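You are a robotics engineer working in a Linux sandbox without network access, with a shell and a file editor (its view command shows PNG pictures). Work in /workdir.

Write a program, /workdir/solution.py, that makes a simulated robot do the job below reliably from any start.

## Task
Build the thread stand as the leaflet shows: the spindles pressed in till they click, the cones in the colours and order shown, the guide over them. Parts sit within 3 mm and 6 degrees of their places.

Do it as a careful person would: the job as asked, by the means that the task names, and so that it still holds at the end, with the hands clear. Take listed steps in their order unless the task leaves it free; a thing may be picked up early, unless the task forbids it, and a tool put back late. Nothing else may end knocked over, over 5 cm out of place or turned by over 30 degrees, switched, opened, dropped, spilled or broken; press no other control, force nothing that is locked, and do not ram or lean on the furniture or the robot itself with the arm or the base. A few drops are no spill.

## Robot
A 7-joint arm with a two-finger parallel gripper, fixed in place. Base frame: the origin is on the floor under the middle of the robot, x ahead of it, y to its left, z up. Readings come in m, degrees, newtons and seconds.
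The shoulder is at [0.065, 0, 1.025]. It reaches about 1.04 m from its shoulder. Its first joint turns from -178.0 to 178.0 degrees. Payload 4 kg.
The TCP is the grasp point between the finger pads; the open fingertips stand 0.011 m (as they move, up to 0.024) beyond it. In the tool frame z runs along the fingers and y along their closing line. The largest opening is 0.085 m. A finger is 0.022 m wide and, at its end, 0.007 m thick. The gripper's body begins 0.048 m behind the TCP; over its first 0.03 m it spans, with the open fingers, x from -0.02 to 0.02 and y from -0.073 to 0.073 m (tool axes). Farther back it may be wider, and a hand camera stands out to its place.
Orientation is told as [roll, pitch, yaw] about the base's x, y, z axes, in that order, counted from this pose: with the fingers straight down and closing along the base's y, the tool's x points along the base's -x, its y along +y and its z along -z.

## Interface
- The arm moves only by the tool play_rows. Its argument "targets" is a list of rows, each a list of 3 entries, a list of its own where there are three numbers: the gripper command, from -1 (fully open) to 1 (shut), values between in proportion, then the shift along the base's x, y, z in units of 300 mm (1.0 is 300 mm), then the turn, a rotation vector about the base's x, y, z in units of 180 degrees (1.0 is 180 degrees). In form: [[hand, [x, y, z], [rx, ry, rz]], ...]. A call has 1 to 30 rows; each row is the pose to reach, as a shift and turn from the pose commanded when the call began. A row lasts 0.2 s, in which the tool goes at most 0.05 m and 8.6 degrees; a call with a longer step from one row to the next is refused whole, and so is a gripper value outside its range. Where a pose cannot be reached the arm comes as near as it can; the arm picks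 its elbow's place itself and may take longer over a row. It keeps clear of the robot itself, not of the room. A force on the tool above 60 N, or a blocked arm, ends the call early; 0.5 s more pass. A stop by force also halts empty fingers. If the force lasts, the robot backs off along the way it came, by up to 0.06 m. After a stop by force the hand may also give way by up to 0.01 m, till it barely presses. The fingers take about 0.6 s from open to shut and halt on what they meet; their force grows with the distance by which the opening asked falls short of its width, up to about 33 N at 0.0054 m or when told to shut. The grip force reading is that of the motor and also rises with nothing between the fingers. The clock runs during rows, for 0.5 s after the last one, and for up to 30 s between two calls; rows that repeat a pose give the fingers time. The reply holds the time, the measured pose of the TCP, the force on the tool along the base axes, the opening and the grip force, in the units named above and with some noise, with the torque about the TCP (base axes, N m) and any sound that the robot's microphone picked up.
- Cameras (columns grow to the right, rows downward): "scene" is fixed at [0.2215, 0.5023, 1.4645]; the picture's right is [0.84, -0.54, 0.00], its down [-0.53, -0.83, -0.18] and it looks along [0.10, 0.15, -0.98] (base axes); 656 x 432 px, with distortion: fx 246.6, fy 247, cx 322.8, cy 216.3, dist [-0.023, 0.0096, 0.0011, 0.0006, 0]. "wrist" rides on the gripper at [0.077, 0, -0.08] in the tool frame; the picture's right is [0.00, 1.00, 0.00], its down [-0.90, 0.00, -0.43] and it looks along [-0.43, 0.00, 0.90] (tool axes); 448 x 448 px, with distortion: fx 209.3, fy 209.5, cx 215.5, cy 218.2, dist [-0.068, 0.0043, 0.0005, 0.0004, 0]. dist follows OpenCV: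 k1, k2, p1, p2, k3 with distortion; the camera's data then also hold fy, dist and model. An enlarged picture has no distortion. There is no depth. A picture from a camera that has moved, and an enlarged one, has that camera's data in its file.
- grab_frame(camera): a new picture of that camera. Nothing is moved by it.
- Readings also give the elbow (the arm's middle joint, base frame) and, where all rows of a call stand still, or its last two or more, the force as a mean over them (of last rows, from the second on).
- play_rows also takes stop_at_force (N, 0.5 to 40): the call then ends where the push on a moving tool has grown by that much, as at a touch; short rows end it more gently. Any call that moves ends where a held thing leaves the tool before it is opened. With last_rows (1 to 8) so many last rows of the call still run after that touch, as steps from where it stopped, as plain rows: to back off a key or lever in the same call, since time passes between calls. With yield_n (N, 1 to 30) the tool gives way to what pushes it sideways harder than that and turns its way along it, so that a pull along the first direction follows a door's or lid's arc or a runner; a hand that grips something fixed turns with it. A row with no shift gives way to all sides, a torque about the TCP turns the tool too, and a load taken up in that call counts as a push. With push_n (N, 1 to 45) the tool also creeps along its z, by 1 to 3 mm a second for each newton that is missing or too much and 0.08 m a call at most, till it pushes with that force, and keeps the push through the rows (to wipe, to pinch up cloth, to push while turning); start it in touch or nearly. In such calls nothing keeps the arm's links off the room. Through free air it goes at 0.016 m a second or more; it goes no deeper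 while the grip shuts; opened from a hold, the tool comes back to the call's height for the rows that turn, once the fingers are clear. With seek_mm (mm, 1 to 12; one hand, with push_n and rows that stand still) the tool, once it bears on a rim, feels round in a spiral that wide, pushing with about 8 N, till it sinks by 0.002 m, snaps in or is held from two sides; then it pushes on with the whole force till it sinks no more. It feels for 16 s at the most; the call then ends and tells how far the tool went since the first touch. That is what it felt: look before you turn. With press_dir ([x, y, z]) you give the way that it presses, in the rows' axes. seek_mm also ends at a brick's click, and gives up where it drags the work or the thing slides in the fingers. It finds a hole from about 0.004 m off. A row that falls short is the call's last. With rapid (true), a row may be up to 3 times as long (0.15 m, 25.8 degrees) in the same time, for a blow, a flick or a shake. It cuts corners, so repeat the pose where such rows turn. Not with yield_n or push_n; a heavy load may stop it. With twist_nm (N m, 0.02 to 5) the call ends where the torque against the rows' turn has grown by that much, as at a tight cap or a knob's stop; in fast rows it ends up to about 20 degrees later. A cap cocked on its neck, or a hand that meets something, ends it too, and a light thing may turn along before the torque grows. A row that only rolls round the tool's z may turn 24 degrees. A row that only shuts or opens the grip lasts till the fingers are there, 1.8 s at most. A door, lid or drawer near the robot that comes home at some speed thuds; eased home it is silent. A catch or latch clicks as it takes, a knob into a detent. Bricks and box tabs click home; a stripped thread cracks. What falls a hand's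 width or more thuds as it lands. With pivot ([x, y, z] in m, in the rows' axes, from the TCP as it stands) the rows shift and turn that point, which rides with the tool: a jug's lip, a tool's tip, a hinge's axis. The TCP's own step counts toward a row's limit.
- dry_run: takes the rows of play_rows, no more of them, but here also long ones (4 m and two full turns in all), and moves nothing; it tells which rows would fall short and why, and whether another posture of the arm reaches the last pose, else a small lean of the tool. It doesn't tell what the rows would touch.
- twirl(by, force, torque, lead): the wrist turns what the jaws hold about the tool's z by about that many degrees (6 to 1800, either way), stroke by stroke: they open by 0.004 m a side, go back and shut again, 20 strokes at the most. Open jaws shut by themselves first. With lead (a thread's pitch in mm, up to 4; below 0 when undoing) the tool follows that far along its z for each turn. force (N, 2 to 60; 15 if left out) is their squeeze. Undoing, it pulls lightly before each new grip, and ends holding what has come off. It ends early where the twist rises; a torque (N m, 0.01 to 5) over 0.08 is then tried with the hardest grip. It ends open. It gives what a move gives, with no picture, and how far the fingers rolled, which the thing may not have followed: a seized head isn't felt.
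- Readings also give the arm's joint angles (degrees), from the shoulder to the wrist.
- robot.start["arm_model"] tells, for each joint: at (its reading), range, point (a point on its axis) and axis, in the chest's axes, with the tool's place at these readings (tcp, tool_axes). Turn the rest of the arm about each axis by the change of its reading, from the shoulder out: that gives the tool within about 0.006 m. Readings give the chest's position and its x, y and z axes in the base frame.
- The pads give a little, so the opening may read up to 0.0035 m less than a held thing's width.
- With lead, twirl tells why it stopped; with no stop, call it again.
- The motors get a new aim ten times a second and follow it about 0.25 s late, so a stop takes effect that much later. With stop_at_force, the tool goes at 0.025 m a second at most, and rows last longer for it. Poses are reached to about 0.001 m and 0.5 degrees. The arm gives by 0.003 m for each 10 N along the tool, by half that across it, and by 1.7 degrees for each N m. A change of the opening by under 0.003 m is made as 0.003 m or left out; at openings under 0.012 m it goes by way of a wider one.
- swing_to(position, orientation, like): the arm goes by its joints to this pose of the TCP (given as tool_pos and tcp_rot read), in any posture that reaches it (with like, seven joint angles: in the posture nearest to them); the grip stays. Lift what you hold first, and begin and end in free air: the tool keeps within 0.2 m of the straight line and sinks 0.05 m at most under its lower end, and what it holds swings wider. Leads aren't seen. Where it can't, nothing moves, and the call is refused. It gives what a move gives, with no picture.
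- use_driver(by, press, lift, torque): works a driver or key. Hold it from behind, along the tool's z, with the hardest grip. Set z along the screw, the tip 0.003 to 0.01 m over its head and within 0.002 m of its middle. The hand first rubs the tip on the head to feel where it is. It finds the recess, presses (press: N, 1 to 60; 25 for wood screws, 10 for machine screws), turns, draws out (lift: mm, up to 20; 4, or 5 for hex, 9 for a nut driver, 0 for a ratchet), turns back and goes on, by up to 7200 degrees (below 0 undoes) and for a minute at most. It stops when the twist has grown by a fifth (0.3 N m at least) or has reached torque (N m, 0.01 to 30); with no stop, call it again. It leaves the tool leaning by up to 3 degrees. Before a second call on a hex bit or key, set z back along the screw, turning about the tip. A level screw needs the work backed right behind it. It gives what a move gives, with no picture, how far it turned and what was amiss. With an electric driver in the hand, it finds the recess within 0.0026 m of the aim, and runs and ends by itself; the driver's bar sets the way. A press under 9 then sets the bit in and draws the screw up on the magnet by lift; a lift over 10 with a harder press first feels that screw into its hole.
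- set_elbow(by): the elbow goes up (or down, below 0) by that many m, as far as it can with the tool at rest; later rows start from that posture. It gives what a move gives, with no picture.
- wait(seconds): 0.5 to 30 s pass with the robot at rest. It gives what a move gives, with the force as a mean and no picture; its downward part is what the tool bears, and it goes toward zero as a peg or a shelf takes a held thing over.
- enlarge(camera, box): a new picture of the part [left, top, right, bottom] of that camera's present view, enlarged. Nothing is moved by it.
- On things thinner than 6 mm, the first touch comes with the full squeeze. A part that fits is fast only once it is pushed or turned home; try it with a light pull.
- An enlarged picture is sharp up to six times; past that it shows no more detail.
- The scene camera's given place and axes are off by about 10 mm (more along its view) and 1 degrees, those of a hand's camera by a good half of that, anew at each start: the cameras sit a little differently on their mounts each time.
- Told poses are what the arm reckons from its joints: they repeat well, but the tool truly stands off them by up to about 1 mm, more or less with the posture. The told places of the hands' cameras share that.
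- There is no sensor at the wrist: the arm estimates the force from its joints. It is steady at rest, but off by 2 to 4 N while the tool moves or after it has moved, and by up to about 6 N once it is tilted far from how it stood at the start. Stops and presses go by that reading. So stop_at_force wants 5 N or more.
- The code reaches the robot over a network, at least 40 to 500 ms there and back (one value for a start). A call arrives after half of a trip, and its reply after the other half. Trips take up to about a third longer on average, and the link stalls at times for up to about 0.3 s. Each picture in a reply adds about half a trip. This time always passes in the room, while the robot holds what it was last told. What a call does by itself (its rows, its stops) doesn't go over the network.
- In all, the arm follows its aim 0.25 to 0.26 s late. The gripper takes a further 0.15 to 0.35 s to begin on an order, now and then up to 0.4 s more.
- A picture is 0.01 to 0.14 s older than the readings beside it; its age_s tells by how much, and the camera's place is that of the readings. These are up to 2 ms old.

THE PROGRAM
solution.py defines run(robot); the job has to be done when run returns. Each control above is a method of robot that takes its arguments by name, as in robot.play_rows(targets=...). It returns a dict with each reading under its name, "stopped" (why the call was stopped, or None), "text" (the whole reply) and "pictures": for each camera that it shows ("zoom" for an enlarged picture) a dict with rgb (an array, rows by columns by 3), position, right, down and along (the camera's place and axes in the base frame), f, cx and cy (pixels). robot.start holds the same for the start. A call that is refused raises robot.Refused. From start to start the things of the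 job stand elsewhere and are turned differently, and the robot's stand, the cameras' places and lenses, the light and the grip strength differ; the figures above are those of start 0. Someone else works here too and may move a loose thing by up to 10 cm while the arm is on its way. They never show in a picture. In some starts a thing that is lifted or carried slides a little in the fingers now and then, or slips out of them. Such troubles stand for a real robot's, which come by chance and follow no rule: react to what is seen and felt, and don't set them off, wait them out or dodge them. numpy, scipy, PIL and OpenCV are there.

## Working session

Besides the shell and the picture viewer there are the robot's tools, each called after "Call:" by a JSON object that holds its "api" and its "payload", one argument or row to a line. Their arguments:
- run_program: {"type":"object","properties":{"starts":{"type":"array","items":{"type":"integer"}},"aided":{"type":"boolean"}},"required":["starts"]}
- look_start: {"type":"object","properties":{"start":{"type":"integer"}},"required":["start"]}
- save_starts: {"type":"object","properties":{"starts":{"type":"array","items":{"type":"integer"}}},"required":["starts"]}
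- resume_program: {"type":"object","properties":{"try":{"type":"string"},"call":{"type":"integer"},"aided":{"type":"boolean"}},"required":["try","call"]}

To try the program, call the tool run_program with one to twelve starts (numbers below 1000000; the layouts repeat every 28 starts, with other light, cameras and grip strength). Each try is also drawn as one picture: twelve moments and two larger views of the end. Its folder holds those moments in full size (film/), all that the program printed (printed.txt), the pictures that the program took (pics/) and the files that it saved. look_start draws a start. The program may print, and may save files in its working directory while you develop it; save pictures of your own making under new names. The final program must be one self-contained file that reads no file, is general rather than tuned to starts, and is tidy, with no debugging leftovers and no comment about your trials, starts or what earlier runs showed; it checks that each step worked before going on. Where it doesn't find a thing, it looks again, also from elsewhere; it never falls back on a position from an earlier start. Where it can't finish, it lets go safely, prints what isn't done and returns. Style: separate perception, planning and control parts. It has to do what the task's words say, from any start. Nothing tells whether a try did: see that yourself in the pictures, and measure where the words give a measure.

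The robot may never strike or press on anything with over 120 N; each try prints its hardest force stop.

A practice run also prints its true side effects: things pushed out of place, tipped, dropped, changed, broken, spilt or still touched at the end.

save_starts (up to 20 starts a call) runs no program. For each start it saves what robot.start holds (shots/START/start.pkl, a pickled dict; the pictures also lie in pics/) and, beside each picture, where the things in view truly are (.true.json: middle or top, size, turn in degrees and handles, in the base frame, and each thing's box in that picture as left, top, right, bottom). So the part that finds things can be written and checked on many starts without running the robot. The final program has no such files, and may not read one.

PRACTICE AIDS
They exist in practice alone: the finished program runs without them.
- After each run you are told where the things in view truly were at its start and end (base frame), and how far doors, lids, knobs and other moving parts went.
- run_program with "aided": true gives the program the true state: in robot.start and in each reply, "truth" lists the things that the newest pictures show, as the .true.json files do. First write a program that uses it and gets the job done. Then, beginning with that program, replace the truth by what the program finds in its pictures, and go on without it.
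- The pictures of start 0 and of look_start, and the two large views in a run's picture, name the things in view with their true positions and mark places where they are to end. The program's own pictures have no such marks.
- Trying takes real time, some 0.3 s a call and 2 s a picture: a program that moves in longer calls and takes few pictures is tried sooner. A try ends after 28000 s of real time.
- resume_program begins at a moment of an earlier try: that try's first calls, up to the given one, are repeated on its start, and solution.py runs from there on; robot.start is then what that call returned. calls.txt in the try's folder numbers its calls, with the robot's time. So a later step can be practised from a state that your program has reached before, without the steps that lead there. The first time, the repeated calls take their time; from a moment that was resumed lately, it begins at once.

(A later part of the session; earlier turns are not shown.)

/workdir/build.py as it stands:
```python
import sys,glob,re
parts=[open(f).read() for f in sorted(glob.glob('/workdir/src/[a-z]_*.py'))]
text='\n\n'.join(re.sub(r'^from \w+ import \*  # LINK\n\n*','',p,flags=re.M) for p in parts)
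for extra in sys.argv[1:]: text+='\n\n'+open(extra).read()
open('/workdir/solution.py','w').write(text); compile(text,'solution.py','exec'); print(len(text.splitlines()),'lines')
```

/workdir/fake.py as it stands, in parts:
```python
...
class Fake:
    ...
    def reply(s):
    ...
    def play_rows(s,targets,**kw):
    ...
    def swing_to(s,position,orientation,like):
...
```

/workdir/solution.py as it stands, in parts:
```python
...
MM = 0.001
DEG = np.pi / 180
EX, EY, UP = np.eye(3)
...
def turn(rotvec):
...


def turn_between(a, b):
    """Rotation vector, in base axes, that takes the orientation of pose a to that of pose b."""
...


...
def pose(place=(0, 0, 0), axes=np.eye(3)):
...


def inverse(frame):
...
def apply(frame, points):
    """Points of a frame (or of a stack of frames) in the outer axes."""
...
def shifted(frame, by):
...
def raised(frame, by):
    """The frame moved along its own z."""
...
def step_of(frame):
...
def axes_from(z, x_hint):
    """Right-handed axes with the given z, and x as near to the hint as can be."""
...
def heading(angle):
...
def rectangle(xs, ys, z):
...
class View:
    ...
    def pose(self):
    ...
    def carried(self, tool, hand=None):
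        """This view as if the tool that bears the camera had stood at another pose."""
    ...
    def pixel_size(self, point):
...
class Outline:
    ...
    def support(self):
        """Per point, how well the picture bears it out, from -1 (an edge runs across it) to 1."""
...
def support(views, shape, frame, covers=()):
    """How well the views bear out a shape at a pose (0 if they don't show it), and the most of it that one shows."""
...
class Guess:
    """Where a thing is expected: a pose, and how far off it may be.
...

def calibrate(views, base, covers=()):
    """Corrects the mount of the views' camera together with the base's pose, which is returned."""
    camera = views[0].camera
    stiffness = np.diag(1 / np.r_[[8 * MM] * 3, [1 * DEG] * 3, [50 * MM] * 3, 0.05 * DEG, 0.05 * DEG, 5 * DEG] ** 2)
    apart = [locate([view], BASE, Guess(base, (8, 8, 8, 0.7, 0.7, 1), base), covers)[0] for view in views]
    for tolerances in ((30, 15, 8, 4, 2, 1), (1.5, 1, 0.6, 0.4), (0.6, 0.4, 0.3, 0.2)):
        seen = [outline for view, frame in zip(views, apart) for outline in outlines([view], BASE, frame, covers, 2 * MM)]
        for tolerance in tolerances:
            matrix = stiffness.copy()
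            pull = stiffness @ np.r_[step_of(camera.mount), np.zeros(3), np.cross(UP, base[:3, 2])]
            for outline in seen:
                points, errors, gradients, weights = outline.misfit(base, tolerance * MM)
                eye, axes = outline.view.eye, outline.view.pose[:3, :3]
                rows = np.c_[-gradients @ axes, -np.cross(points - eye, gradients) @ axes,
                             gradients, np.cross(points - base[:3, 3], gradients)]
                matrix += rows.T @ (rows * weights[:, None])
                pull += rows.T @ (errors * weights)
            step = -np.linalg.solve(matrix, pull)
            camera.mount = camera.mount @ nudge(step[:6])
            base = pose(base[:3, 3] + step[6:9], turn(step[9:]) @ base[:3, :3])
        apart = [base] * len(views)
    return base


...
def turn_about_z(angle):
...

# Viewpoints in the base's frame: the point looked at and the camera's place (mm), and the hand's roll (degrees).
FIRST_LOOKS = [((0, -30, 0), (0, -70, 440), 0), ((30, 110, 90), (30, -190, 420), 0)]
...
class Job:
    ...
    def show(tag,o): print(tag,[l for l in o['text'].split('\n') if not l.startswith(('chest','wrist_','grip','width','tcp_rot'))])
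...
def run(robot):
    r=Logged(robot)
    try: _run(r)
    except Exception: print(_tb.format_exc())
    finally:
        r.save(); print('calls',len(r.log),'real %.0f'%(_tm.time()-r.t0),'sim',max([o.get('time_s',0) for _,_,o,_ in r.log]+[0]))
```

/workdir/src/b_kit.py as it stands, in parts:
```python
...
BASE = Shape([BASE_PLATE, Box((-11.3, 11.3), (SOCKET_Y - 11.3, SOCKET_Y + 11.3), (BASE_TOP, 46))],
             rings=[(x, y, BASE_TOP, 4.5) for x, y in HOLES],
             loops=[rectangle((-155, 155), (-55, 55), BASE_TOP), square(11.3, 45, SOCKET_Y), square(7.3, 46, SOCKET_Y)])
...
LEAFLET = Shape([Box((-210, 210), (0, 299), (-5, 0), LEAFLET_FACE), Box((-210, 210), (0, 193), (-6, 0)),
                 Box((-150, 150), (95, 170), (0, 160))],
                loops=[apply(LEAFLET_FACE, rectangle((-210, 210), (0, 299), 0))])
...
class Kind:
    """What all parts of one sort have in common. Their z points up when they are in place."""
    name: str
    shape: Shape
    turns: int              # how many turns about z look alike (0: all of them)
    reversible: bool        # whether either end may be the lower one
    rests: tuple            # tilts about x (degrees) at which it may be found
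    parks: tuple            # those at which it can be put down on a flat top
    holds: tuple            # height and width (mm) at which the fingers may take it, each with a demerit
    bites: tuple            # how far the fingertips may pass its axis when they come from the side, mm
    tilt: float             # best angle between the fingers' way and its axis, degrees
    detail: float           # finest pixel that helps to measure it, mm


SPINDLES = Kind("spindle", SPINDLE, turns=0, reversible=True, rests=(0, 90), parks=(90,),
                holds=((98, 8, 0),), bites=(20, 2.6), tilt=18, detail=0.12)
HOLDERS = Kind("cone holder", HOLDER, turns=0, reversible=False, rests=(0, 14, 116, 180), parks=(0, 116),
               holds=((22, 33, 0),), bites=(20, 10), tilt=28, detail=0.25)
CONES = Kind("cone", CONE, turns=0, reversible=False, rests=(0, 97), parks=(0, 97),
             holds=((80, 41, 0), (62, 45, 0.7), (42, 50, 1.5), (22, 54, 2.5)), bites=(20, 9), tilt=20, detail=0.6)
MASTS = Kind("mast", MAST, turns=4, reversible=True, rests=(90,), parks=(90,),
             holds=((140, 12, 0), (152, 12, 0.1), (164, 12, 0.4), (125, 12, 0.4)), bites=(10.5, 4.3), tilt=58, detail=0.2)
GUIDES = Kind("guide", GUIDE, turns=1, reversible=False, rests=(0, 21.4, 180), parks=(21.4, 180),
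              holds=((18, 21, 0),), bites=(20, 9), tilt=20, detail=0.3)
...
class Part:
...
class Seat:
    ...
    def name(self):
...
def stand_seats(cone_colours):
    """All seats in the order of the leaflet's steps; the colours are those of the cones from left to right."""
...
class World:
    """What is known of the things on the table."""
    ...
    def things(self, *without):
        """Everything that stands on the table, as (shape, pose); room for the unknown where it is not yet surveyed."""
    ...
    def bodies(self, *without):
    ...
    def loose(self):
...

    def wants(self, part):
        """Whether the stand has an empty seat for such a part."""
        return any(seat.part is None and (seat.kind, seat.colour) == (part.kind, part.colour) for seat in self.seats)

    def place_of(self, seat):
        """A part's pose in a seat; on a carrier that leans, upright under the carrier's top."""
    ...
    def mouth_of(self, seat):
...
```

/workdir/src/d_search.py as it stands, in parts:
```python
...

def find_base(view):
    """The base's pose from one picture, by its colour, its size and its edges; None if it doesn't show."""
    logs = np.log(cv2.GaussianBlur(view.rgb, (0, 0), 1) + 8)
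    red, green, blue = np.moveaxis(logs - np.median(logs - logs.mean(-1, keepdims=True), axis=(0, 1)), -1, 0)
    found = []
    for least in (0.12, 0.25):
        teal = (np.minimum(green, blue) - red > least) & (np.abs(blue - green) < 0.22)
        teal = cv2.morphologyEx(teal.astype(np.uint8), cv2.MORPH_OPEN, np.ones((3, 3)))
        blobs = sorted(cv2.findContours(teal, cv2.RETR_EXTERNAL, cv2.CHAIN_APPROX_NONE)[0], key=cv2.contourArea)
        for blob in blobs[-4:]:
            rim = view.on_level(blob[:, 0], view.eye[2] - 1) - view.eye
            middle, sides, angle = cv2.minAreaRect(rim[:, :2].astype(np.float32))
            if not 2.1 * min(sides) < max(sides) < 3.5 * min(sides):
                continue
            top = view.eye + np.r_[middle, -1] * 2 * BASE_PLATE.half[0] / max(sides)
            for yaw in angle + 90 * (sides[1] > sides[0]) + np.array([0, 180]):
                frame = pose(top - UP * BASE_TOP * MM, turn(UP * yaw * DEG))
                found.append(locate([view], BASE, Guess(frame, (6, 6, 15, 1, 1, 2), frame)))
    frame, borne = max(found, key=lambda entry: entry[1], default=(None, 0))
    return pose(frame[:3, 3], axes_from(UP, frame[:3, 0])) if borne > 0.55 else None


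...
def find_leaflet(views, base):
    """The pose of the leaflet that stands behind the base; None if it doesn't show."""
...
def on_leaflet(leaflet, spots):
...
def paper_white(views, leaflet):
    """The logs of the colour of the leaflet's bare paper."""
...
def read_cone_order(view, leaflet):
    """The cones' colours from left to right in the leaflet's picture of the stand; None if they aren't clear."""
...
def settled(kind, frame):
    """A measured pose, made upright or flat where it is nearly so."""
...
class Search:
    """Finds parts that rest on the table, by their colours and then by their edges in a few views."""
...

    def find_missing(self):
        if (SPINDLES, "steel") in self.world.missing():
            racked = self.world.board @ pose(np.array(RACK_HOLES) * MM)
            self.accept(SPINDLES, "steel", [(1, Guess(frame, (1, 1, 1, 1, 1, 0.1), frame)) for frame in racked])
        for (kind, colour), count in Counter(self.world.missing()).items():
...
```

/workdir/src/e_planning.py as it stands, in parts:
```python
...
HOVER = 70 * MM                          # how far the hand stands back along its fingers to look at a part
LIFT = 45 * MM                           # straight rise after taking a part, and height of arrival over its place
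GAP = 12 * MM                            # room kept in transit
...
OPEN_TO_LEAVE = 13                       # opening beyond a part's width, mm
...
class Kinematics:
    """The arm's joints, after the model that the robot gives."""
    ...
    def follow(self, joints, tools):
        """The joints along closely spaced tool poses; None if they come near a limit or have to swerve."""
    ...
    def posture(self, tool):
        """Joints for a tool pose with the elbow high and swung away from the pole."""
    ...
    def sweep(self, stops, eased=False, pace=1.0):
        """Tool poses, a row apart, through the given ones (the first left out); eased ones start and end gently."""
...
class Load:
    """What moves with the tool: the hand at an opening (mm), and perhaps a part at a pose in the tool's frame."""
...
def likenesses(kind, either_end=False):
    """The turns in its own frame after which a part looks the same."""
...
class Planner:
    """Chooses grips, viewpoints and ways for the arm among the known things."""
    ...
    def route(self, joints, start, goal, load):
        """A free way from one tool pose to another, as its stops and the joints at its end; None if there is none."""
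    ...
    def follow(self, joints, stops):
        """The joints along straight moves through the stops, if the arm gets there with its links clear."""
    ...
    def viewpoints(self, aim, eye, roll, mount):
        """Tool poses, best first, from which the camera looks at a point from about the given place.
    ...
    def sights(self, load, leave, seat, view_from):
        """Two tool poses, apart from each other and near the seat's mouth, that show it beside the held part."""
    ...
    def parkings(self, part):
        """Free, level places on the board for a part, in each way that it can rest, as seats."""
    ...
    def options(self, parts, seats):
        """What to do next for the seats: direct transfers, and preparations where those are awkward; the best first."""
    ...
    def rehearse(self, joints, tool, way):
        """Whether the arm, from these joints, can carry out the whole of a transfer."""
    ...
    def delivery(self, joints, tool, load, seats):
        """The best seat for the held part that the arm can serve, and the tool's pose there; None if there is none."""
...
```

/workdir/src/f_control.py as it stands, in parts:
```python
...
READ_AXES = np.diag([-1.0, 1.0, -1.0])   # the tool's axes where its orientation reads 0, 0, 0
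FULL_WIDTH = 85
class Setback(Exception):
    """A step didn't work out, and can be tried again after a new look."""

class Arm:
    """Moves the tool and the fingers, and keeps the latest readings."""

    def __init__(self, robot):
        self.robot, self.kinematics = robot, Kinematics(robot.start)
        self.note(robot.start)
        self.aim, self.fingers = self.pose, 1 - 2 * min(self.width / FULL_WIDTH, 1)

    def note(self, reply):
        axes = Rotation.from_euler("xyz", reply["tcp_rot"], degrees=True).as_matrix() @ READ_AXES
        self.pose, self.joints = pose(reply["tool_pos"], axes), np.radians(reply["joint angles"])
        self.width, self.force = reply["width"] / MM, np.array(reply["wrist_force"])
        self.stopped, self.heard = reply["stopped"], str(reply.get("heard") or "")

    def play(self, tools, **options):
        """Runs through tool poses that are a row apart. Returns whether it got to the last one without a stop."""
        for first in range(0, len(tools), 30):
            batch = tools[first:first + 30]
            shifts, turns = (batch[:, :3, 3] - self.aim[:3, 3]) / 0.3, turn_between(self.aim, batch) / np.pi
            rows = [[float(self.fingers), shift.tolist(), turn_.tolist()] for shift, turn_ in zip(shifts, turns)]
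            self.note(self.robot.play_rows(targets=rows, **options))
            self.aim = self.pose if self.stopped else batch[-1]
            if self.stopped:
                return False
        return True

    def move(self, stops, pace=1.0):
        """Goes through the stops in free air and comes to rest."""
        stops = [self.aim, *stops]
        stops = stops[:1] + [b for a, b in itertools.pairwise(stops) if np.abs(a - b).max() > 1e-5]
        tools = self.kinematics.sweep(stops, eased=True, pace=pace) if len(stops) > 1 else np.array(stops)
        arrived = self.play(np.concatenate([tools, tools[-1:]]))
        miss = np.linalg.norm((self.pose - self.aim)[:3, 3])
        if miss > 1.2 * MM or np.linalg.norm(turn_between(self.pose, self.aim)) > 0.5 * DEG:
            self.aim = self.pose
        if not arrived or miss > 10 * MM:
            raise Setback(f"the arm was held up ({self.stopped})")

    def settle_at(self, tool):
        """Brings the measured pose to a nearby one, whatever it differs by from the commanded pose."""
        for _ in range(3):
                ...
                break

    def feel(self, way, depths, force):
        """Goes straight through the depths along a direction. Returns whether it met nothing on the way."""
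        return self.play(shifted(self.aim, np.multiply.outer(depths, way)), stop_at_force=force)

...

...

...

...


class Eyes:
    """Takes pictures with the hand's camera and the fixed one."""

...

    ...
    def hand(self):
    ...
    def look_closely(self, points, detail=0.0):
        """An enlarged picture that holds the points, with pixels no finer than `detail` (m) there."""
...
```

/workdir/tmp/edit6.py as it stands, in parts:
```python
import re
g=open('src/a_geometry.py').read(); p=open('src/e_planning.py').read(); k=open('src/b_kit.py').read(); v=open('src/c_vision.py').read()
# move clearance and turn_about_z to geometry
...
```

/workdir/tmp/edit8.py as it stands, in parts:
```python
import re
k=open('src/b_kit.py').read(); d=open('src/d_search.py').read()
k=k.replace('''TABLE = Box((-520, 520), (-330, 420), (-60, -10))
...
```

```bash
cd /workdir && python3 - <<'E'
p='src/d_search.py'; s=open(p).read()
s=s.replace('''    def find_missing(self):
''','''    def find_in_seats(self):
        """Finds missing parts that sit in their seats. A spindle there stays loose, as its click wasn't heard."""
        for seat in self.world.next_seats():
            part = Part(seat.kind, seat.colour, self.world.place_of(seat))
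            if (seat.kind, seat.colour) in self.world.missing() and is_seated(self.views, self.world, part):
                self.world.parts.append(part)
                seat.part = None if seat.kind.clicks else part

    def find_missing(self):
        self.find_in_seats()
''')
s+='''

def relocate(views, world, part):
    """Corrects the pose of a part at rest. Returns whether the views show it there or close by."""
    for spread in ((2.5, 2.5, 2, 2, 2, 3), (10, 10, 5, 8, 8, 10)):
        frame, borne = locate(views, part.kind.shape, Guess(part.pose, spread, part.middle), world.bodies(part))
        if borne > 0.5:
            frame = settled(part.kind, frame)
            part.pose = frame if part.kind.turns else pose(frame[:3, 3], axes_from(frame[:3, 2], part.pose[:3, 0]))
            return True
    return False


def vanished(view, world):
    """The loose parts that a view should show well and doesn't."""
    gone = []
    for part in world.loose():
        shape, covers = part.kind.shape, world.bodies(part)
        if view.pixel_size(part.middle) < 1.6 * MM and support([view], shape, part.pose, covers)[1] > 0.6:
            if locate([view], shape, Guess(part.pose, (3, 3, 2, 1, 1, 2), part.middle), covers)[1] < 0.3:
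                gone.append(part)
    return gone


def is_seated(views, world, part):
    """Whether the views show a part at the pose that it is given, to within what a seat allows."""
    shape = part.kind.shape
    frame, borne = locate(views, shape, Guess(part.pose, (2, 2, 2, 2, 2, 2), part.pose), world.bodies(part))
    off = step_of(inverse(part.pose) @ frame)
    if borne < 0.45 or np.linalg.norm(off[:3]) > 5 * MM or np.linalg.norm(off[3:]) > 7 * DEG:
        return False
    if part.kind is MASTS:
        part.pose = frame
    return True


def locate_in_hand(views, shape, held, spreads):
    """The pose in the tool's frame of a held part, trying ever wider spreads about the given one; None if not seen."""
    tool = views[-1].tool
    views = [view.carried(tool) for view in views]
    for spread in spreads:
        frame, borne = locate(views, shape, Guess(tool @ held, spread, tool))
        if borne > 0.45:
            return inverse(tool) @ frame
    return None


def track_base(views, world, covers, spread):
    """Corrects the pose of the base and of what it carries. Returns whether the views show it."""
    frame, borne = locate(views, BASE, Guess(world.base, spread, world.base), covers)
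    if borne > 0.45:
        world.move_base(frame)
    return borne > 0.45


def locate_mouth(views, world, seat, covers):
    """Corrects the pose of whatever bears a seat, from close views of its mouth. Returns whether they show it."""
    if seat.carrier is None:
        return track_base(views, world, covers, (1.5, 1.5, 1.5, 0.05, 0.05, 0.2))
    carrier = seat.carrier.part
    lean = 1.5 if carrier.kind is MASTS else 0.4
    covers = [cover for cover in covers if cover[1] is not carrier.pose]
    frame, borne = locate(views, carrier.kind.shape, Guess(carrier.pose, (1.5, 1.5, 1.5, lean, lean, 2), carrier.pose), covers)
    if borne > 0.4:
        carrier.pose = frame
    return borne > 0.4
'''
open(p,'w').write(s)

p='src/b_kit.py'; s=open(p).read()
s=s.replace('''    detail: float           # finest pixel that helps to measure it, mm
''','''    detail: float           # finest pixel that helps to measure it, mm
    clicks: bool = False    # whether it has to be pressed till it clicks
''')
s=s.replace("tilt=18, detail=0.12)","tilt=18, detail=0.12, clicks=True)")
s=s.replace('''    def wants(self, part):''','''    def next_seats(self):
        """The empty seats of the leaflet's first step that isn't done."""
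        empty = [seat for seat in self.seats if seat.part is None]
        return [seat for seat in empty if seat.kind is empty[0].kind]

    def move_base(self, frame):
        for seat in self.seats:
            if seat.part is not None:
                seat.part.pose = frame @ inverse(self.base) @ seat.part.pose
        self.base = frame

    def wants(self, part):''')
open(p,'w').write(s)

p='src/e_planning.py'; s=open(p).read()
s+='''
    def aligned(self, tool, load, seat):
        """The tool pose, turned least from the given one, at which the held part sits in a seat."""
        place, now = self.world.place_of(seat), tool @ load.held
        if seat.kind.turns:
            frames = place @ likenesses(seat.kind)
            return frames[np.linalg.norm(turn_between(now, frames), axis=1).argmin()] @ inverse(load.held)
        return pose(place[:3, 3], axes_from(place[:3, 2], now[:3, 0])) @ inverse(load.held)
'''
open(p,'w').write(s)

p='src/f_control.py'; s=open(p).read()
i=s.index("class Arm:"); k=s.index("class Eyes:")
s=s[:i]+'''class Arm:
    """Moves the tool and the fingers, and keeps the latest readings."""

    def __init__(self, robot):
        self.robot, self.kinematics = robot, Kinematics(robot.start)
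        self.clicked, self.held_width = False, None
        self.note(robot.start)
        self.aim, self.fingers = self.pose, 1 - 2 * min(self.width / FULL_WIDTH, 1)

    def note(self, reply):
        axes = Rotation.from_euler("xyz", reply["tcp_rot"], degrees=True).as_matrix() @ READ_AXES
        self.pose, self.joints = pose(reply["tool_pos"], axes), np.radians(reply["joint angles"])
        self.width, self.force = reply["width"] / MM, np.array(reply["wrist_force"])
        self.stopped = reply["stopped"]
        self.clicked |= "snap" in str(reply.get("heard"))

    @property
    def holds(self):
        return self.held_width is not None and self.width > 0.35 * self.held_width

    def play(self, tools, **options):
        """Runs through tool poses that are a row apart. Returns whether it got to the last one without a stop."""
        for first in range(0, len(tools), 30):
            batch = tools[first:first + 30]
            shifts, turns = (batch[:, :3, 3] - self.aim[:3, 3]) / 0.3, turn_between(self.aim, batch) / np.pi
            rows = [[float(self.fingers), shift.tolist(), turn_.tolist()] for shift, turn_ in zip(shifts, turns)]
            self.note(self.robot.play_rows(targets=rows, **options))
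            self.aim = self.pose if self.stopped else batch[-1]
            if self.held_width is not None and not self.holds:
                raise Setback("the part slipped out of the fingers")
            if self.stopped:
                return False
        return True

    def move(self, stops, pace=1.0):
        """Goes through the stops in free air and comes to rest."""
        stops = [self.aim, *stops]
        stops = stops[:1] + [b for a, b in itertools.pairwise(stops) if np.abs(a - b).max() > 1e-5]
        tools = self.kinematics.sweep(stops, eased=True, pace=pace) if len(stops) > 1 else np.array(stops)
        arrived = self.play(np.concatenate([tools, tools[-1:]]))
        if not arrived or np.linalg.norm((self.pose - self.aim)[:3, 3]) > 6 * MM:
            self.aim = self.pose
            raise Setback(f"the arm was held up ({self.stopped or 'out of reach'})")

    def settle_at(self, tool):
        """Brings the measured pose to a nearby one, whatever it differs by from the commanded pose."""
        for _ in range(4):
            self.move([pose(tool[:3, 3] + (self.aim - self.pose)[:3, 3],
                            turn(turn_between(self.pose, tool)) @ self.aim[:3, :3])], pace=0.5)
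            off = step_of(inverse(tool) @ self.pose)
            if np.linalg.norm(off[:3]) < 0.3 * MM and np.linalg.norm(off[3:]) < 0.15 * DEG:
                break

    def feel(self, way, depths, force):
        """Goes straight through the depths along a direction. Returns whether it met nothing on the way."""
        return self.play(shifted(self.aim, np.multiply.outer(depths, way)), stop_at_force=force)

    def shift(self, by):
        """A short straight step, in touch or not."""
        return self.play(np.array([shifted(self.aim, by)] * 2))

    def open_to(self, width):
        self.fingers, self.held_width = 1 - 2 * min(width / FULL_WIDTH, 1), None
        self.play(self.aim[None])

    def shut(self):
        self.fingers = 1
        self.play(np.array([self.aim] * 2))

    def wait(self, seconds):
        self.note(self.robot.wait(seconds=seconds))

    def swing(self, tool, joints):
        """Goes by the joints to a pose and a posture."""
        angles = Rotation.from_matrix(tool[:3, :3] @ READ_AXES).as_euler("xyz", degrees=True)
        try:
            self.note(self.robot.swing_to(position=tool[:3, 3].tolist(), orientation=angles.tolist(),
                                          like=np.degrees(joints).tolist()))
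        except self.robot.Refused as refusal:
            raise Setback(f"the arm can't change its posture ({refusal})") from refusal
        self.aim = self.pose


def creep(length, first=0.0, last=0.0):
    """Depths for a felt move over a length, in short steps over its first and last stretch."""
    depths = [0.0]
    while depths[-1] < length:
        step = min(20 * MM, length - last - depths[-1]) if depths[-1] >= first else 0
        depths.append(min(depths[-1] + max(step, 1.5 * MM), length))
    return np.array(depths[1:])


class Hand:
    """The moves that are made in touch with things."""
    TOUCH = 7           # force that counts as a touch, N
    FIRM = 50           # hardest push, N

    def __init__(self, arm):
        self.arm = arm

    def height_over(self, tool):
        return self.arm.pose[2, 3] - tool[2, 3]

    def take(self, tool, width):
        """From where it hovers, grips a part of this width (mm) at a tool pose and lifts it."""
        arm, hover, opening = self.arm, raised(tool, -HOVER), self.arm.width
        arm.move([hover])
        arm.feel(tool[:3, 2], creep(HOVER, last=9 * MM), self.TOUCH)
        if np.linalg.norm((arm.pose - tool)[:3, 3]) > 3 * MM:
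            arm.move([hover], pace=0.5)
            raise Setback("the hand met something on its way to the part")
        arm.shut()
        if not max(width - 9, 0.35 * width) < arm.width < width + 5:
            self.let_go(opening)
            raise Setback("the fingers didn't close on the part")
        arm.held_width = width
        if not arm.feel(UP, creep(LIFT), 2 * self.TOUCH):
            arm.move([tool], pace=0.3)
            self.let_go(opening)
            raise Setback("the part is caught on something")

    def let_go(self, opening):
        """Stops pushing, opens and backs away along the fingers."""
        self.arm.move([self.arm.pose])
        self.arm.open_to(opening)
        self.arm.move([raised(self.arm.aim, -HOVER)], pace=0.6)

    def lower(self, tool, entry):
        """Lowers the held part until it bears on something, at the latest a little under its seat."""
        height = self.height_over(tool)
        depths = creep(height + 9 * MM, first=height - entry + 8 * MM, last=14 * MM)
        self.arm.feel(-UP, depths, self.TOUCH)

    def insert(self, tool, entry, clicks):
        """Brings the held part into its seat, where the tool has this pose, and presses it home."""
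        arm = self.arm
        arm.settle_at(shifted(tool, UP * (entry + 6 * MM)))
        arm.clicked, unloaded = False, arm.force
        self.lower(tool, entry)
        if self.height_over(tool) > entry - 5 * MM:
            self.seek()
        for _ in range(3):
            if 3 * MM < self.height_over(tool) <= entry - 5 * MM:
                self.lower(tool, entry)
        if self.height_over(tool) <= entry - 5 * MM and (clicks or self.height_over(tool) > 3 * MM or PRESS_ALL):
            self.press(unloaded, self.FIRM if clicks else 0.7 * self.FIRM)
        if not (arm.clicked if clicks else self.height_over(tool) < 4 * MM):
            rise = entry + GAP - self.height_over(tool)
            arm.feel(UP, creep(rise), 4 * self.TOUCH)
            raise Setback("the part didn't go home")

    def seek(self):
        """Feels round on a rim for the opening."""
        arm = self.arm
        arm.play(np.array([arm.aim] * 5), push_n=10, seek_mm=5, press_dir=[0, 0, -1])
        arm.aim = arm.pose

    def press(self, unloaded, limit):
        """Pushes straight down, step by step, till it clicks, the force reaches the limit or the part gives too far."""
        arm, start = self.arm, self.arm.pose
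        for _ in range(14):
            missing = limit - (arm.force - unloaded)[2]
            if arm.clicked or missing < 1 or self.height_over(start) < -7 * MM:
                break
            drift = (start - arm.pose)[:3, 3] * (1, 1, 0)
            arm.shift(drift - UP * np.clip(0.6 * missing, 1.5, 5) * MM)
        arm.move([arm.pose], pace=0.3)

PRESS_ALL = True


'''+s[k:]
open(p,'w').write(s)
E
cat > src/g_job.py <<'E'
from f_control import *  # LINK

# ======================================================================================================
# The job
# ======================================================================================================

# Viewpoints in the board's frame: the point looked at and the camera's place (mm), and the hand's roll (degrees).
BASE_LOOK = ((0, -30, 0), (0, -70, 440), 0)
LEAFLET_LOOKS = [((30, 110, 90), (30, -190, 420), 0), ((60, 110, 50), (120, -150, 330), 0)]
SIDE_LOOKS = [((-250, -40, 20), (-290, -70, 360), 60), ((170, -50, 0), (260, -90, 300), -70),
              ((0, -70, 0), (150, -200, 240), 0)]
CORNER_LOOKS = [((-280, -140, 20), (-250, -170, 330), 0), ((-280, 130, 20), (-270, -10, 340), 0),
                ((290, 130, 0), (300, 20, 330), 0), ((280, -140, 0), (240, -150, 330), 0)]
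STAND_LOOKS = [((0, -15, 120), (-110, -260, 380), 0), ((0, -15, 120), (150, -250, 380), 0)]


class Job:
    """Runs the steps of the leaflet, and starts a step afresh after each setback."""
    MOST_SETBACKS = 25

    def __init__(self, robot):
        self.arm = Arm(robot)
        self.hand, self.eyes = Hand(self.arm), Eyes(robot, self.arm)
        self.world = self.planner = None
        self.held = None          # the load while a part is in the hand
        self.bound_for = None     # the seat that it is meant for
        self.misses = 0           # how often it has failed to go in
        self.lost_at = None       # where a missing part was last known
        self.failed_takes = []

    # Getting about

    @property
    def load(self):
        return self.held or Load(self.arm.width)

    def try_going(self, tool):
        way = self.planner.route(self.arm.joints, self.arm.aim, tool, self.load)
        if way:
            self.arm.move(way[0])
        return bool(way)

    def go(self, tool):
        if not self.try_going(tool):
            raise Setback("there is no free way for the arm")

    def repose(self):
        """Brings the empty hand high over the table and the arm into its best posture."""
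        hub, joints = self.planner.hub()
        if not self.try_going(hub):
            for share in (1, 0.6, 0.3):
                higher = shifted(self.arm.aim, UP * share * max(hub[2, 3] - self.arm.aim[2, 3], 10 * MM))
                if self.arm.kinematics.follow(self.arm.joints, self.arm.kinematics.sweep([self.arm.aim, higher])) is not None:
                    self.arm.move([higher])
                    break
        if np.abs(self.arm.joints - joints).max() > 8 * DEG:
            self.arm.swing(hub, joints)

    def look_from(self, station):
        """A view from a viewpoint; None if the arm can't get there."""
        aim, eye, roll = station
        tools = self.planner.viewpoints(*apply(self.world.board, np.array([aim, eye]) * MM), roll * DEG, self.eyes.mount)
        if not any(self.try_going(tool) for tool in tools[:6]):
            self.repose()
            if not any(self.try_going(tool) for tool in tools[:30]):
                return None
        return self.eyes.look()

    def looks(self, stations):
        return [view for view in map(self.look_from, stations) if view]

    # Finding things

    def first_sight_of_base(self):
        """The base's rough pose; the arm is turned aside if it doesn't show."""
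        start = self.arm.aim
        for aside in (0, -25, 15, -50):
            if aside:
                pivot = pose(self.arm.kinematics.shoulder)
                self.arm.move([shifted(pivot @ turn_about_z(aside * DEG) @ inverse(pivot) @ start, UP * 80 * MM)])
            for look in (self.eyes.look_from_above, self.eyes.look):
                base = find_base(look())
                if base is not None:
                    return base
        raise Setback("the base is nowhere to be seen")

    def read_leaflet(self, views):
        """Finds the leaflet and returns the order of the cones in it; the views that it takes join the given ones."""
        world = self.world
        for station in LEAFLET_LOOKS:
            views += self.looks([station])
            world.leaflet = find_leaflet(views, world.base)
            if world.leaflet is not None:
                close = self.eyes.look_closely(on_leaflet(world.leaflet, rectangle((-30, 130), (10, 110), 0)))
                order = read_cone_order(close, world.leaflet)
                if order:
                    return order
        raise Setback("the leaflet can't be read")

    def survey(self):
        """Finds the base, reads the leaflet, corrects the hand camera's mount and finds the parts."""
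        base = self.first_sight_of_base()
        world = self.world = World(base, base)
        self.planner = Planner(self.arm.kinematics, world)
        self.repose()
        views = self.looks([BASE_LOOK])
        if not track_base(views, world, (), (15, 15, 15, 1, 1, 2)):
            raise Setback("the hand's camera doesn't see the base")
        order = self.read_leaflet(views)
        views += self.looks(SIDE_LOOKS)
        base = calibrate(views, world.base)
        world.board = world.base = pose(base[:3, 3], axes_from(UP, base[:3, 0]))
        leaflet = find_leaflet(views, world.base)
        world.leaflet = world.leaflet if leaflet is None else leaflet
        self.eyes.camera.white = paper_white(views, world.leaflet)
        Search(views, world).find_missing()
        if world.missing():
            Search(views + self.looks(CORNER_LOOKS), world).find_missing()
        world.seats, world.surveyed = stand_seats(order), True

    def forget(self, part):
        self.lost_at = part.middle
        self.world.parts.remove(part)
        for seat in self.world.seats:
            seat.part = None if seat.part is part else seat.part

    def search(self):
        """Looks for missing parts, first round where one was lost, then all over the table."""
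        world, rounds = self.world, [SIDE_LOOKS + [BASE_LOOK], CORNER_LOOKS]
        if self.lost_at is not None:
            spot = apply(inverse(world.board), self.lost_at) / MM * (1, 1, 0)
            rounds.insert(0, [(spot, spot + (x, -70, 330), roll) for x, roll in ((-90, 30), (90, -30))])
        views = []
        for stations in rounds:
            for view in self.looks(stations):
                views.append(view)
                for part in vanished(view, world):
                    self.forget(part)
            Search(views, world).find_missing()
            if not world.missing():
                break
        self.lost_at = None

    # Moving a part

    def plan(self, parts, seats):
        """The best transfer that the arm can carry out, from its present posture or from its best one."""
        hub, best_joints = self.planner.hub()
        for way in self.planner.options(parts, seats):
            if any(np.abs(way.take - failed).max() < 0.02 for failed in self.failed_takes):
                continue
            if self.planner.rehearse(self.arm.joints, self.arm.aim, way):
                return way
            if self.planner.rehearse(best_joints, hub, way):
                self.repose()
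                return way
        self.failed_takes = []
        self.forget(parts[0])
        raise Setback(f"there is no way to take the {seats[0].kind.name}")

    def take(self, way):
        """Goes to a part, makes sure that it and its neighbours are still there, and picks it up."""
        part, expected = way.part, way.part.pose
        self.arm.open_to(way.grip.width + way.opening)
        self.go(raised(way.take, -HOVER))
        views = [self.eyes.look()]
        if part.kind.detail < 0.5:
            corners = apply(part.pose, part.kind.shape.corners)
            views.append(self.eyes.look_closely(corners, 1.5 * part.kind.detail * MM))
        gone = [] if relocate(views, self.world, part) else [part]
        gone += [other for other in vanished(views[0], self.world) if other is not part]
        for other in gone:
            self.forget(other)
        tool = part.pose @ inverse(expected) @ way.take
        if gone or np.linalg.norm((tool - way.take)[:3, 3]) > 7 * MM:
            raise Setback("a part isn't where it was")
        self.failed_takes.append(way.take)
        self.held, self.bound_for, self.misses = way.load, way.seat, 0
        self.hand.take(tool, way.grip.width)
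        self.failed_takes.pop()

    def choose_seat(self):
        """Where to leave the held part and the tool's pose there: its seat if possible, else a free place."""
        choices = [[self.bound_for], [seat for seat in self.world.next_seats()
                                      if (seat.kind, seat.colour) == (self.held.part.kind, self.held.part.colour)]]
        for seats in choices * (self.misses < 3) + [None]:
            found = self.planner.delivery(self.arm.joints, self.arm.aim, self.held,
                                          self.planner.parkings(self.held.part) if seats is None else seats)
            if found:
                return found
        raise Setback("there is no place to leave the part")

    def carry(self):
        """Brings the held part over its seat and sees how it lies in the hand there."""
        load = self.held
        for _ in range(3):
            self.bound_for, leave = self.choose_seat()
            self.go(shifted(leave, UP * (self.bound_for.entry + LIFT)))
            view = self.eyes.look()
            held = locate_in_hand([view], load.part.kind.shape, load.held, ((3, 0.7, 3, 1.5, 4, 1.5), (10, 1, 10, 3, 20, 3)))
            if held is None:
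                self.misses += 1
                raise Setback("the part doesn't show in the hand")
            slide, load.held = step_of(inverse(load.held) @ held), held
            if np.linalg.norm(slide[:3]) < 8 * MM and np.linalg.norm(slide[3:]) < 5 * DEG:
                return view
        raise Setback("the part keeps sliding in the fingers")

    def sight(self, seat, view):
        """Measures the held part and the seat's mouth together, from two places."""
        world, load, shape = self.world, self.held, seat.kind.shape
        standing = world.things(load.part)
        track_base([view], world, standing + [(shape, view.tool @ load.held)], (3, 3, 2, 0.1, 0.1, 1))
        leave = self.planner.aligned(self.arm.aim, load, seat)
        end = shape.corners[np.linalg.norm(shape.corners, axis=1) < 115 * MM]
        mouth = world.mouth_of(seat) + heading(np.arange(4) * np.pi / 2) * 14 * MM
        closes = []
        for tool in self.planner.sights(load, leave, seat, self.eyes.from_pose):
            self.go(tool)
            points = np.vstack([apply(self.arm.pose @ load.held, end), mouth])
            closes.append(self.eyes.look_closely(points, seat.kind.detail * MM))
        held = locate_in_hand([view, *closes], shape, load.held, ((2, 0.5, 2, 1, 2, 1),))
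        if held is not None:
            load.held = held
            for close in closes:
                close.covers.append((shape, close.tool @ held))
        if held is None or not locate_mouth(closes, world, seat, standing):
            self.misses += 1
            raise Setback(f"the {seat.name} and its seat don't show clearly")

    def deliver(self):
        """Puts the held part into its seat, or down on a free place, and checks that it is there."""
        view = self.carry()
        world, load, seat = self.world, self.held, self.bound_for
        if seat in world.seats:
            self.sight(seat, view)
        leave = self.planner.aligned(self.arm.aim, load, seat)
        self.go(shifted(leave, UP * (seat.entry + 6 * MM)))
        if seat in world.seats:
            self.misses += 1
            self.hand.insert(leave, seat.entry, seat.kind.clicks)
        else:
            self.hand.lower(leave, seat.entry)
        part, self.held = load.part, None
        part.pose = world.place_of(seat) if seat in world.seats else self.arm.pose @ load.held
        seat.part = part
        self.hand.let_go(load.width + OPEN_TO_LEAVE)
        if not (is_seated if seat in world.seats else relocate)([self.eyes.look()], world, part):
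            self.forget(part)
            raise Setback(f"the {seat.name} isn't where it was left")

    # The whole

    def take_stock(self):
        """After a setback: notes whether the part has left the hand, and gives it time to come to rest."""
        if self.held is not None and not self.arm.holds:
            part, dropped = self.held.part, self.arm.held_width is not None
            if dropped:
                part.pose = self.arm.pose @ self.held.held
                self.forget(part)
            self.held = self.arm.held_width = None
            self.arm.wait(2)

    def inspect(self):
        """Looks at the finished stand, and empties the seats whose parts aren't seen in them."""
        views = self.looks(STAND_LOOKS)
        for seat in self.world.seats:
            if seat.kind in (CONES, MASTS, GUIDES) and not is_seated(views, self.world, seat.part):
                self.forget(seat.part)
                raise Setback(f"the {seat.name} isn't in its seat")

    def advance(self):
        """Does the next thing that is due. Returns whether there is more to do."""
        if self.world is None or not self.world.surveyed:
            self.survey()
        elif self.held is not None:
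            self.deliver()
        elif self.lost_at is not None:
            self.search()
        elif seats := self.world.next_seats():
            parts = [part for part in self.world.loose() if part.kind is seats[0].kind and self.world.wants(part)]
            if not parts:
                self.search()
                raise Setback(f"no {seats[0].name} is at hand")
            self.take(self.plan(parts, seats))
        else:
            self.inspect()
            return False
        return True

    def build(self):
        for _ in range(self.MOST_SETBACKS):
            try:
                while self.advance():
                    pass
                return
            except Setback as setback:
                print(f"Setback: {setback}")
                self.take_stock()

    def withdraw(self):
        if self.planner is not None:
            self.repose()


def run(robot):
    job = Job(robot)
    job.build()
    job.withdraw()
    undone = [seat.name for seat in job.world.seats if seat.part is None]
    print(f"Not in place: {', '.join(undone)}." if undone else "The thread stand is built.")
E
cat > harness.py <<'E'
import pickle as _pk, time as _tm, traceback as _tb
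NOTES=[]; _R=[None]
def _note(text):
    r=_R[0]; NOTES.append('%4d %s'%(len(r.log) if r else -1,text))
def _f(T):
    s=step_of(T); return '[%s]'%' '.join('%.1f'%x for x in np.r_[s[:3]/MM,s[3:]/DEG])
_SH={id(k.shape):k.name for k in (SPINDLES,HOLDERS,CONES,MASTS,GUIDES)}; _SH.update({id(BASE):'base',id(LEAFLET):'leaflet'})
_locate=locate
def locate(views,shape,guess,covers=()):
    import sys
    frame,borne=_locate(views,shape,guess,covers); who=sys._getframe(1).f_code.co_name
    if who not in('accept','find_base','calibrate','<listcomp>') and not (who=='vanished' and borne>.5):
        _note('  %s %s %.2f d%s'%(who,_SH.get(id(shape)),borne,_f(inverse(guess.about)@frame@inverse(guess.frame)@guess.about)))
    return frame,borne
def _wrap(cls,name,show):
    old=getattr(cls,name)
    def new(self,*a,**k):
        try: out=old(self,*a,**k)
        except Setback as e: _note('%s SETBACK %s'%(name,e)); raise
        _note('%s %s'%(name,show(self,out,*a,**k))); return out
    setattr(cls,name,new)
_b=lambda job,T:_f(inverse(job.world.board)@T)
_wrap(Job,'plan',lambda s,w,*a:'%s %s c%.1f o%d take%s leave%s %s'%(w.part.colour,w.part.kind.name,w.cost,w.opening,_b(s,w.take),_b(s,w.leave),'' if w.seat in s.world.seats else 'PARK'))
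_parts=lambda s,*a:' '.join('%s%s%s'%(p.colour[:3],p.kind.name[0],_b(s,p.pose)) for p in s.world.loose())+' missing %s'%[(k.name,c) for k,c in s.world.missing()]
_wrap(Job,'survey',lambda s,o:'base %s mount %s order %s '%(_f(s.world.base),_f(s.eyes.camera.mount),[x.colour for x in s.world.seats[8:12]])+_parts(s))
_wrap(Job,'search',_parts); _wrap(Job,'repose',lambda s,o:np.degrees(s.arm.joints).round())
_wrap(Job,'take',lambda s,o,w:'width %.1f'%s.arm.width); _wrap(Job,'deliver',lambda s,o:'done'); _wrap(Job,'inspect',lambda s,o:'ok')
_st=lambda s,T:'off %s F %s %s'%(_f(pose((s.arm.pose-T)[:3,3],s.arm.pose[:3,:3]@T[:3,:3].T)),s.arm.force.round(1),'CLICK' if s.arm.clicked else '')
_wrap(Hand,'lower',lambda s,o,T,e:_st(s,T)+' '+str(s.arm.stopped)[:30]); _wrap(Hand,'insert',lambda s,o,T,e,c:_st(s,T)); _wrap(Hand,'seek',lambda s,o:_R[0].log[-1][2]['text'][:200].replace('\n',' '))
_wrap(Arm,'settle_at',lambda s,o,T:'off %s F %s'%(_f(inverse(T)@s.pose),s.force.round(1)))
class Logged:
    def __init__(s,robot):
        s._r=robot; s.start=robot.start; s.Refused=robot.Refused; s.log=[]; s.t0=_tm.time()
    def __getattr__(s,name):
        def call(**kw):
            o=getattr(s._r,name)(**kw); s.log.append((name,kw,o,_tm.time()-s.t0))
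            if o.get('heard'): _note('  heard %s F %s'%(o['heard'],o.get('wrist_force')))
            if o.get('stopped') and 'stop_at_force' not in kw: _note('  stopped %s'%o['stopped'])
            return o
        return call
    def save(s):
        _pk.dump((dict(s.start),s.log),open('log.pkl','wb')); open('notes.txt','w').write('\n'.join(NOTES)+'\n')
_run=run
def run(robot):
    r=_R[0]=Logged(robot); NOTES.clear()
    try: _run(r)
    except Exception: print(_tb.format_exc())
    finally:
        r.save(); print('calls',len(r.log),'real %.0f'%(_tm.time()-r.t0),'sim',max([o.get('time_s',0) for _,_,o,_ in r.log]+[0]))
E
sed -i 's/MOST_SETBACKS = 25/MOST_SETBACKS = 6/' src/g_job.py; python3 build.py harness.py; python3 -m pyflakes solution.py 2>&1 | head
```

```text
1980 lines
python3.13: No module named pyflakes
```

Call:
{"api": "run_program", "payload": {
  "starts": [1,3]
}}

```text
start 1: the program ran to its end; ended at 535 s after 249 calls; force stops 0; side effects: none; picture: runs/015_start1/film.png
truly, at the start (base frame, m): cone holder middle [0.424, 0.266, 0.77], turned -45.0 degrees; white thread cone middle [0.063, 0.659, 0.805], turned 47.0 degrees; cone holder middle [0.485, 0.171, 0.77], turned -8.0 degrees; red thread cone middle [0.263, 0.702, 0.805], turned -45.0 degrees; cone holder middle [0.495, 0.337, 0.77], turned -45.0 degrees; yellow thread cone middle [0.138, 0.58, 0.805], turned -69.0 degrees; cone holder middle [0.614, 0.249, 0.766], turned 111.0 degrees; blue thread cone middle [0.196, 0.635, 0.805], turned -45.0 degrees; mast middle [0.328, 0.47, 0.764], turned -131.0 degrees; thread guide middle [0.275, 0.416, 0.77], turned -45.0 degrees; spindle middle [0.543, 0.423, 0.805], turned -45.0 degrees; spindle middle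 [0.573, 0.393, 0.805], turned -45.0 degrees; spindle middle [0.604, 0.362, 0.805], turned -45.0 degrees; spindle middle [0.634, 0.332, 0.805], turned -45.0 degrees; thread stand job board middle [0.338, 0.48, 0.758], turned -45.0 degrees; thread stand base middle [0.393, 0.535, 0.773], turned -45.0 degrees
truly, at the end (base frame, m): cone holder middle [0.303, 0.603, 0.788], turned -10.0 degrees; white thread cone middle [0.063, 0.659, 0.805], turned 47.0 degrees; cone holder middle [0.462, 0.446, 0.788], turned -9.0 degrees; red thread cone middle [0.264, 0.702, 0.805], turned -45.0 degrees; cone holder middle [0.495, 0.337, 0.77], turned -45.0 degrees; yellow thread cone middle [0.138, 0.58, 0.805], turned -69.0 degrees; cone holder middle [0.614, 0.249, 0.766], turned 111.0 degrees; blue thread cone middle [0.196, 0.635, 0.805], turned -45.0 degrees; mast middle [0.328, 0.47, 0.764], turned -127.0 degrees; thread guide middle [0.275, 0.416, 0.77], turned -45.0 degrees; spindle middle [0.461, 0.446, 0.81], turned -34.0 degrees; spindle middle [0.409, 0.498, 0.81], turned -45.0 degrees; spindle middle [0.356, 0.551, 0.81], turned -45.0 degrees; spindle middle [0.304, 0.603, 0.81], turned -39.0 degrees; thread stand job board middle [0.338, 0.48, 0.758], turned -45.0 degrees; thread stand base middle [0.393, 0.535, 0.773], turned -45.0 degrees
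Setback: no steel spindle is at hand
Setback: the part didn't go home
Setback: the arm was held up (out of reach)
Setback: the part didn't go home
Setback: the arm was held up (out of reach)
Setback: there is no way to take the cone holder
Not in place: black cone holder, black cone holder, white cone, red cone, yellow cone, blue cone, white mast, teal guide.
calls 249 real 1661 sim 534.7

start 3: the program ran to its end; ended at 820 s after 482 calls; force stops 0; side effects: none; picture: runs/015_start3/film.png
truly, at the start (base frame, m): cone holder middle [0.353, 0.387, 0.77], turned 155.0 degrees; white thread cone middle [0.048, 0.683, 0.805], turned 50.0 degrees; cone holder middle [0.407, 0.258, 0.77], turned 174.0 degrees; red thread cone middle [-0.01, 0.796, 0.797], turned 171.0 degrees; cone holder middle [0.448, 0.436, 0.77], turned 126.0 degrees; yellow thread cone middle [0.083, 0.606, 0.805], turned 52.0 degrees; cone holder middle [0.542, 0.345, 0.77], turned 150.0 degrees; blue thread cone middle [0.126, 0.706, 0.805], turned -45.0 degrees; mast middle [0.257, 0.54, 0.764], turned -134.0 degrees; thread guide middle [0.204, 0.487, 0.77], turned -45.0 degrees; spindle middle [0.472, 0.494, 0.805], turned -45.0 degrees; spindle middle [0.503, 0.463, 0.805], turned -45.0 degrees; spindle middle [0.533, 0.433, 0.805], turned -45.0 degrees; spindle middle [0.564, 0.402, 0.805], turned -45.0 degrees; thread stand job board middle [0.267, 0.55, 0.758], turned -45.0 degrees; thread stand base middle [0.322, 0.605, 0.773], turned -45.0 degrees
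truly, at the end (base frame, m): cone holder middle [0.285, 0.622, 0.788], turned -173.0 degrees; white thread cone middle [0.235, 0.673, 0.827], turned 51.0 degrees; cone holder middle [0.338, 0.57, 0.788], turned 117.0 degrees; red thread cone middle [0.284, 0.621, 0.827], turned 179.0 degrees; cone holder middle [0.391, 0.518, 0.788], turned 128.0 degrees; yellow thread cone middle [0.338, 0.57, 0.827], turned 52.0 degrees; cone holder middle [0.234, 0.674, 0.788], turned 148.0 degrees; blue thread cone middle [0.391, 0.517, 0.827], turned -45.0 degrees; mast middle [0.348, 0.631, 0.888], turned 45.0 degrees; thread guide middle [0.328, 0.611, 1.001], turned -45.0 degrees; spindle middle [0.391, 0.517, 0.81], turned -45.0 degrees; spindle middle [0.338, 0.57, 0.81], turned -45.0 degrees; spindle middle [0.286, 0.622, 0.81], turned -34.0 degrees; spindle middle [0.234, 0.674, 0.81], turned -45.0 degrees; thread stand job board middle [0.268, 0.551, 0.758], turned -45.0 degrees; thread stand base middle [0.323, 0.606, 0.773], turned -45.0 degrees
Setback: no steel spindle is at hand
Setback: the black cone holder and its seat don't show clearly
Setback: the yellow cone and its seat don't show clearly
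Setback: the teal guide isn't where it was left
The thread stand is built.
calls 482 real 3210 sim 819.5
```

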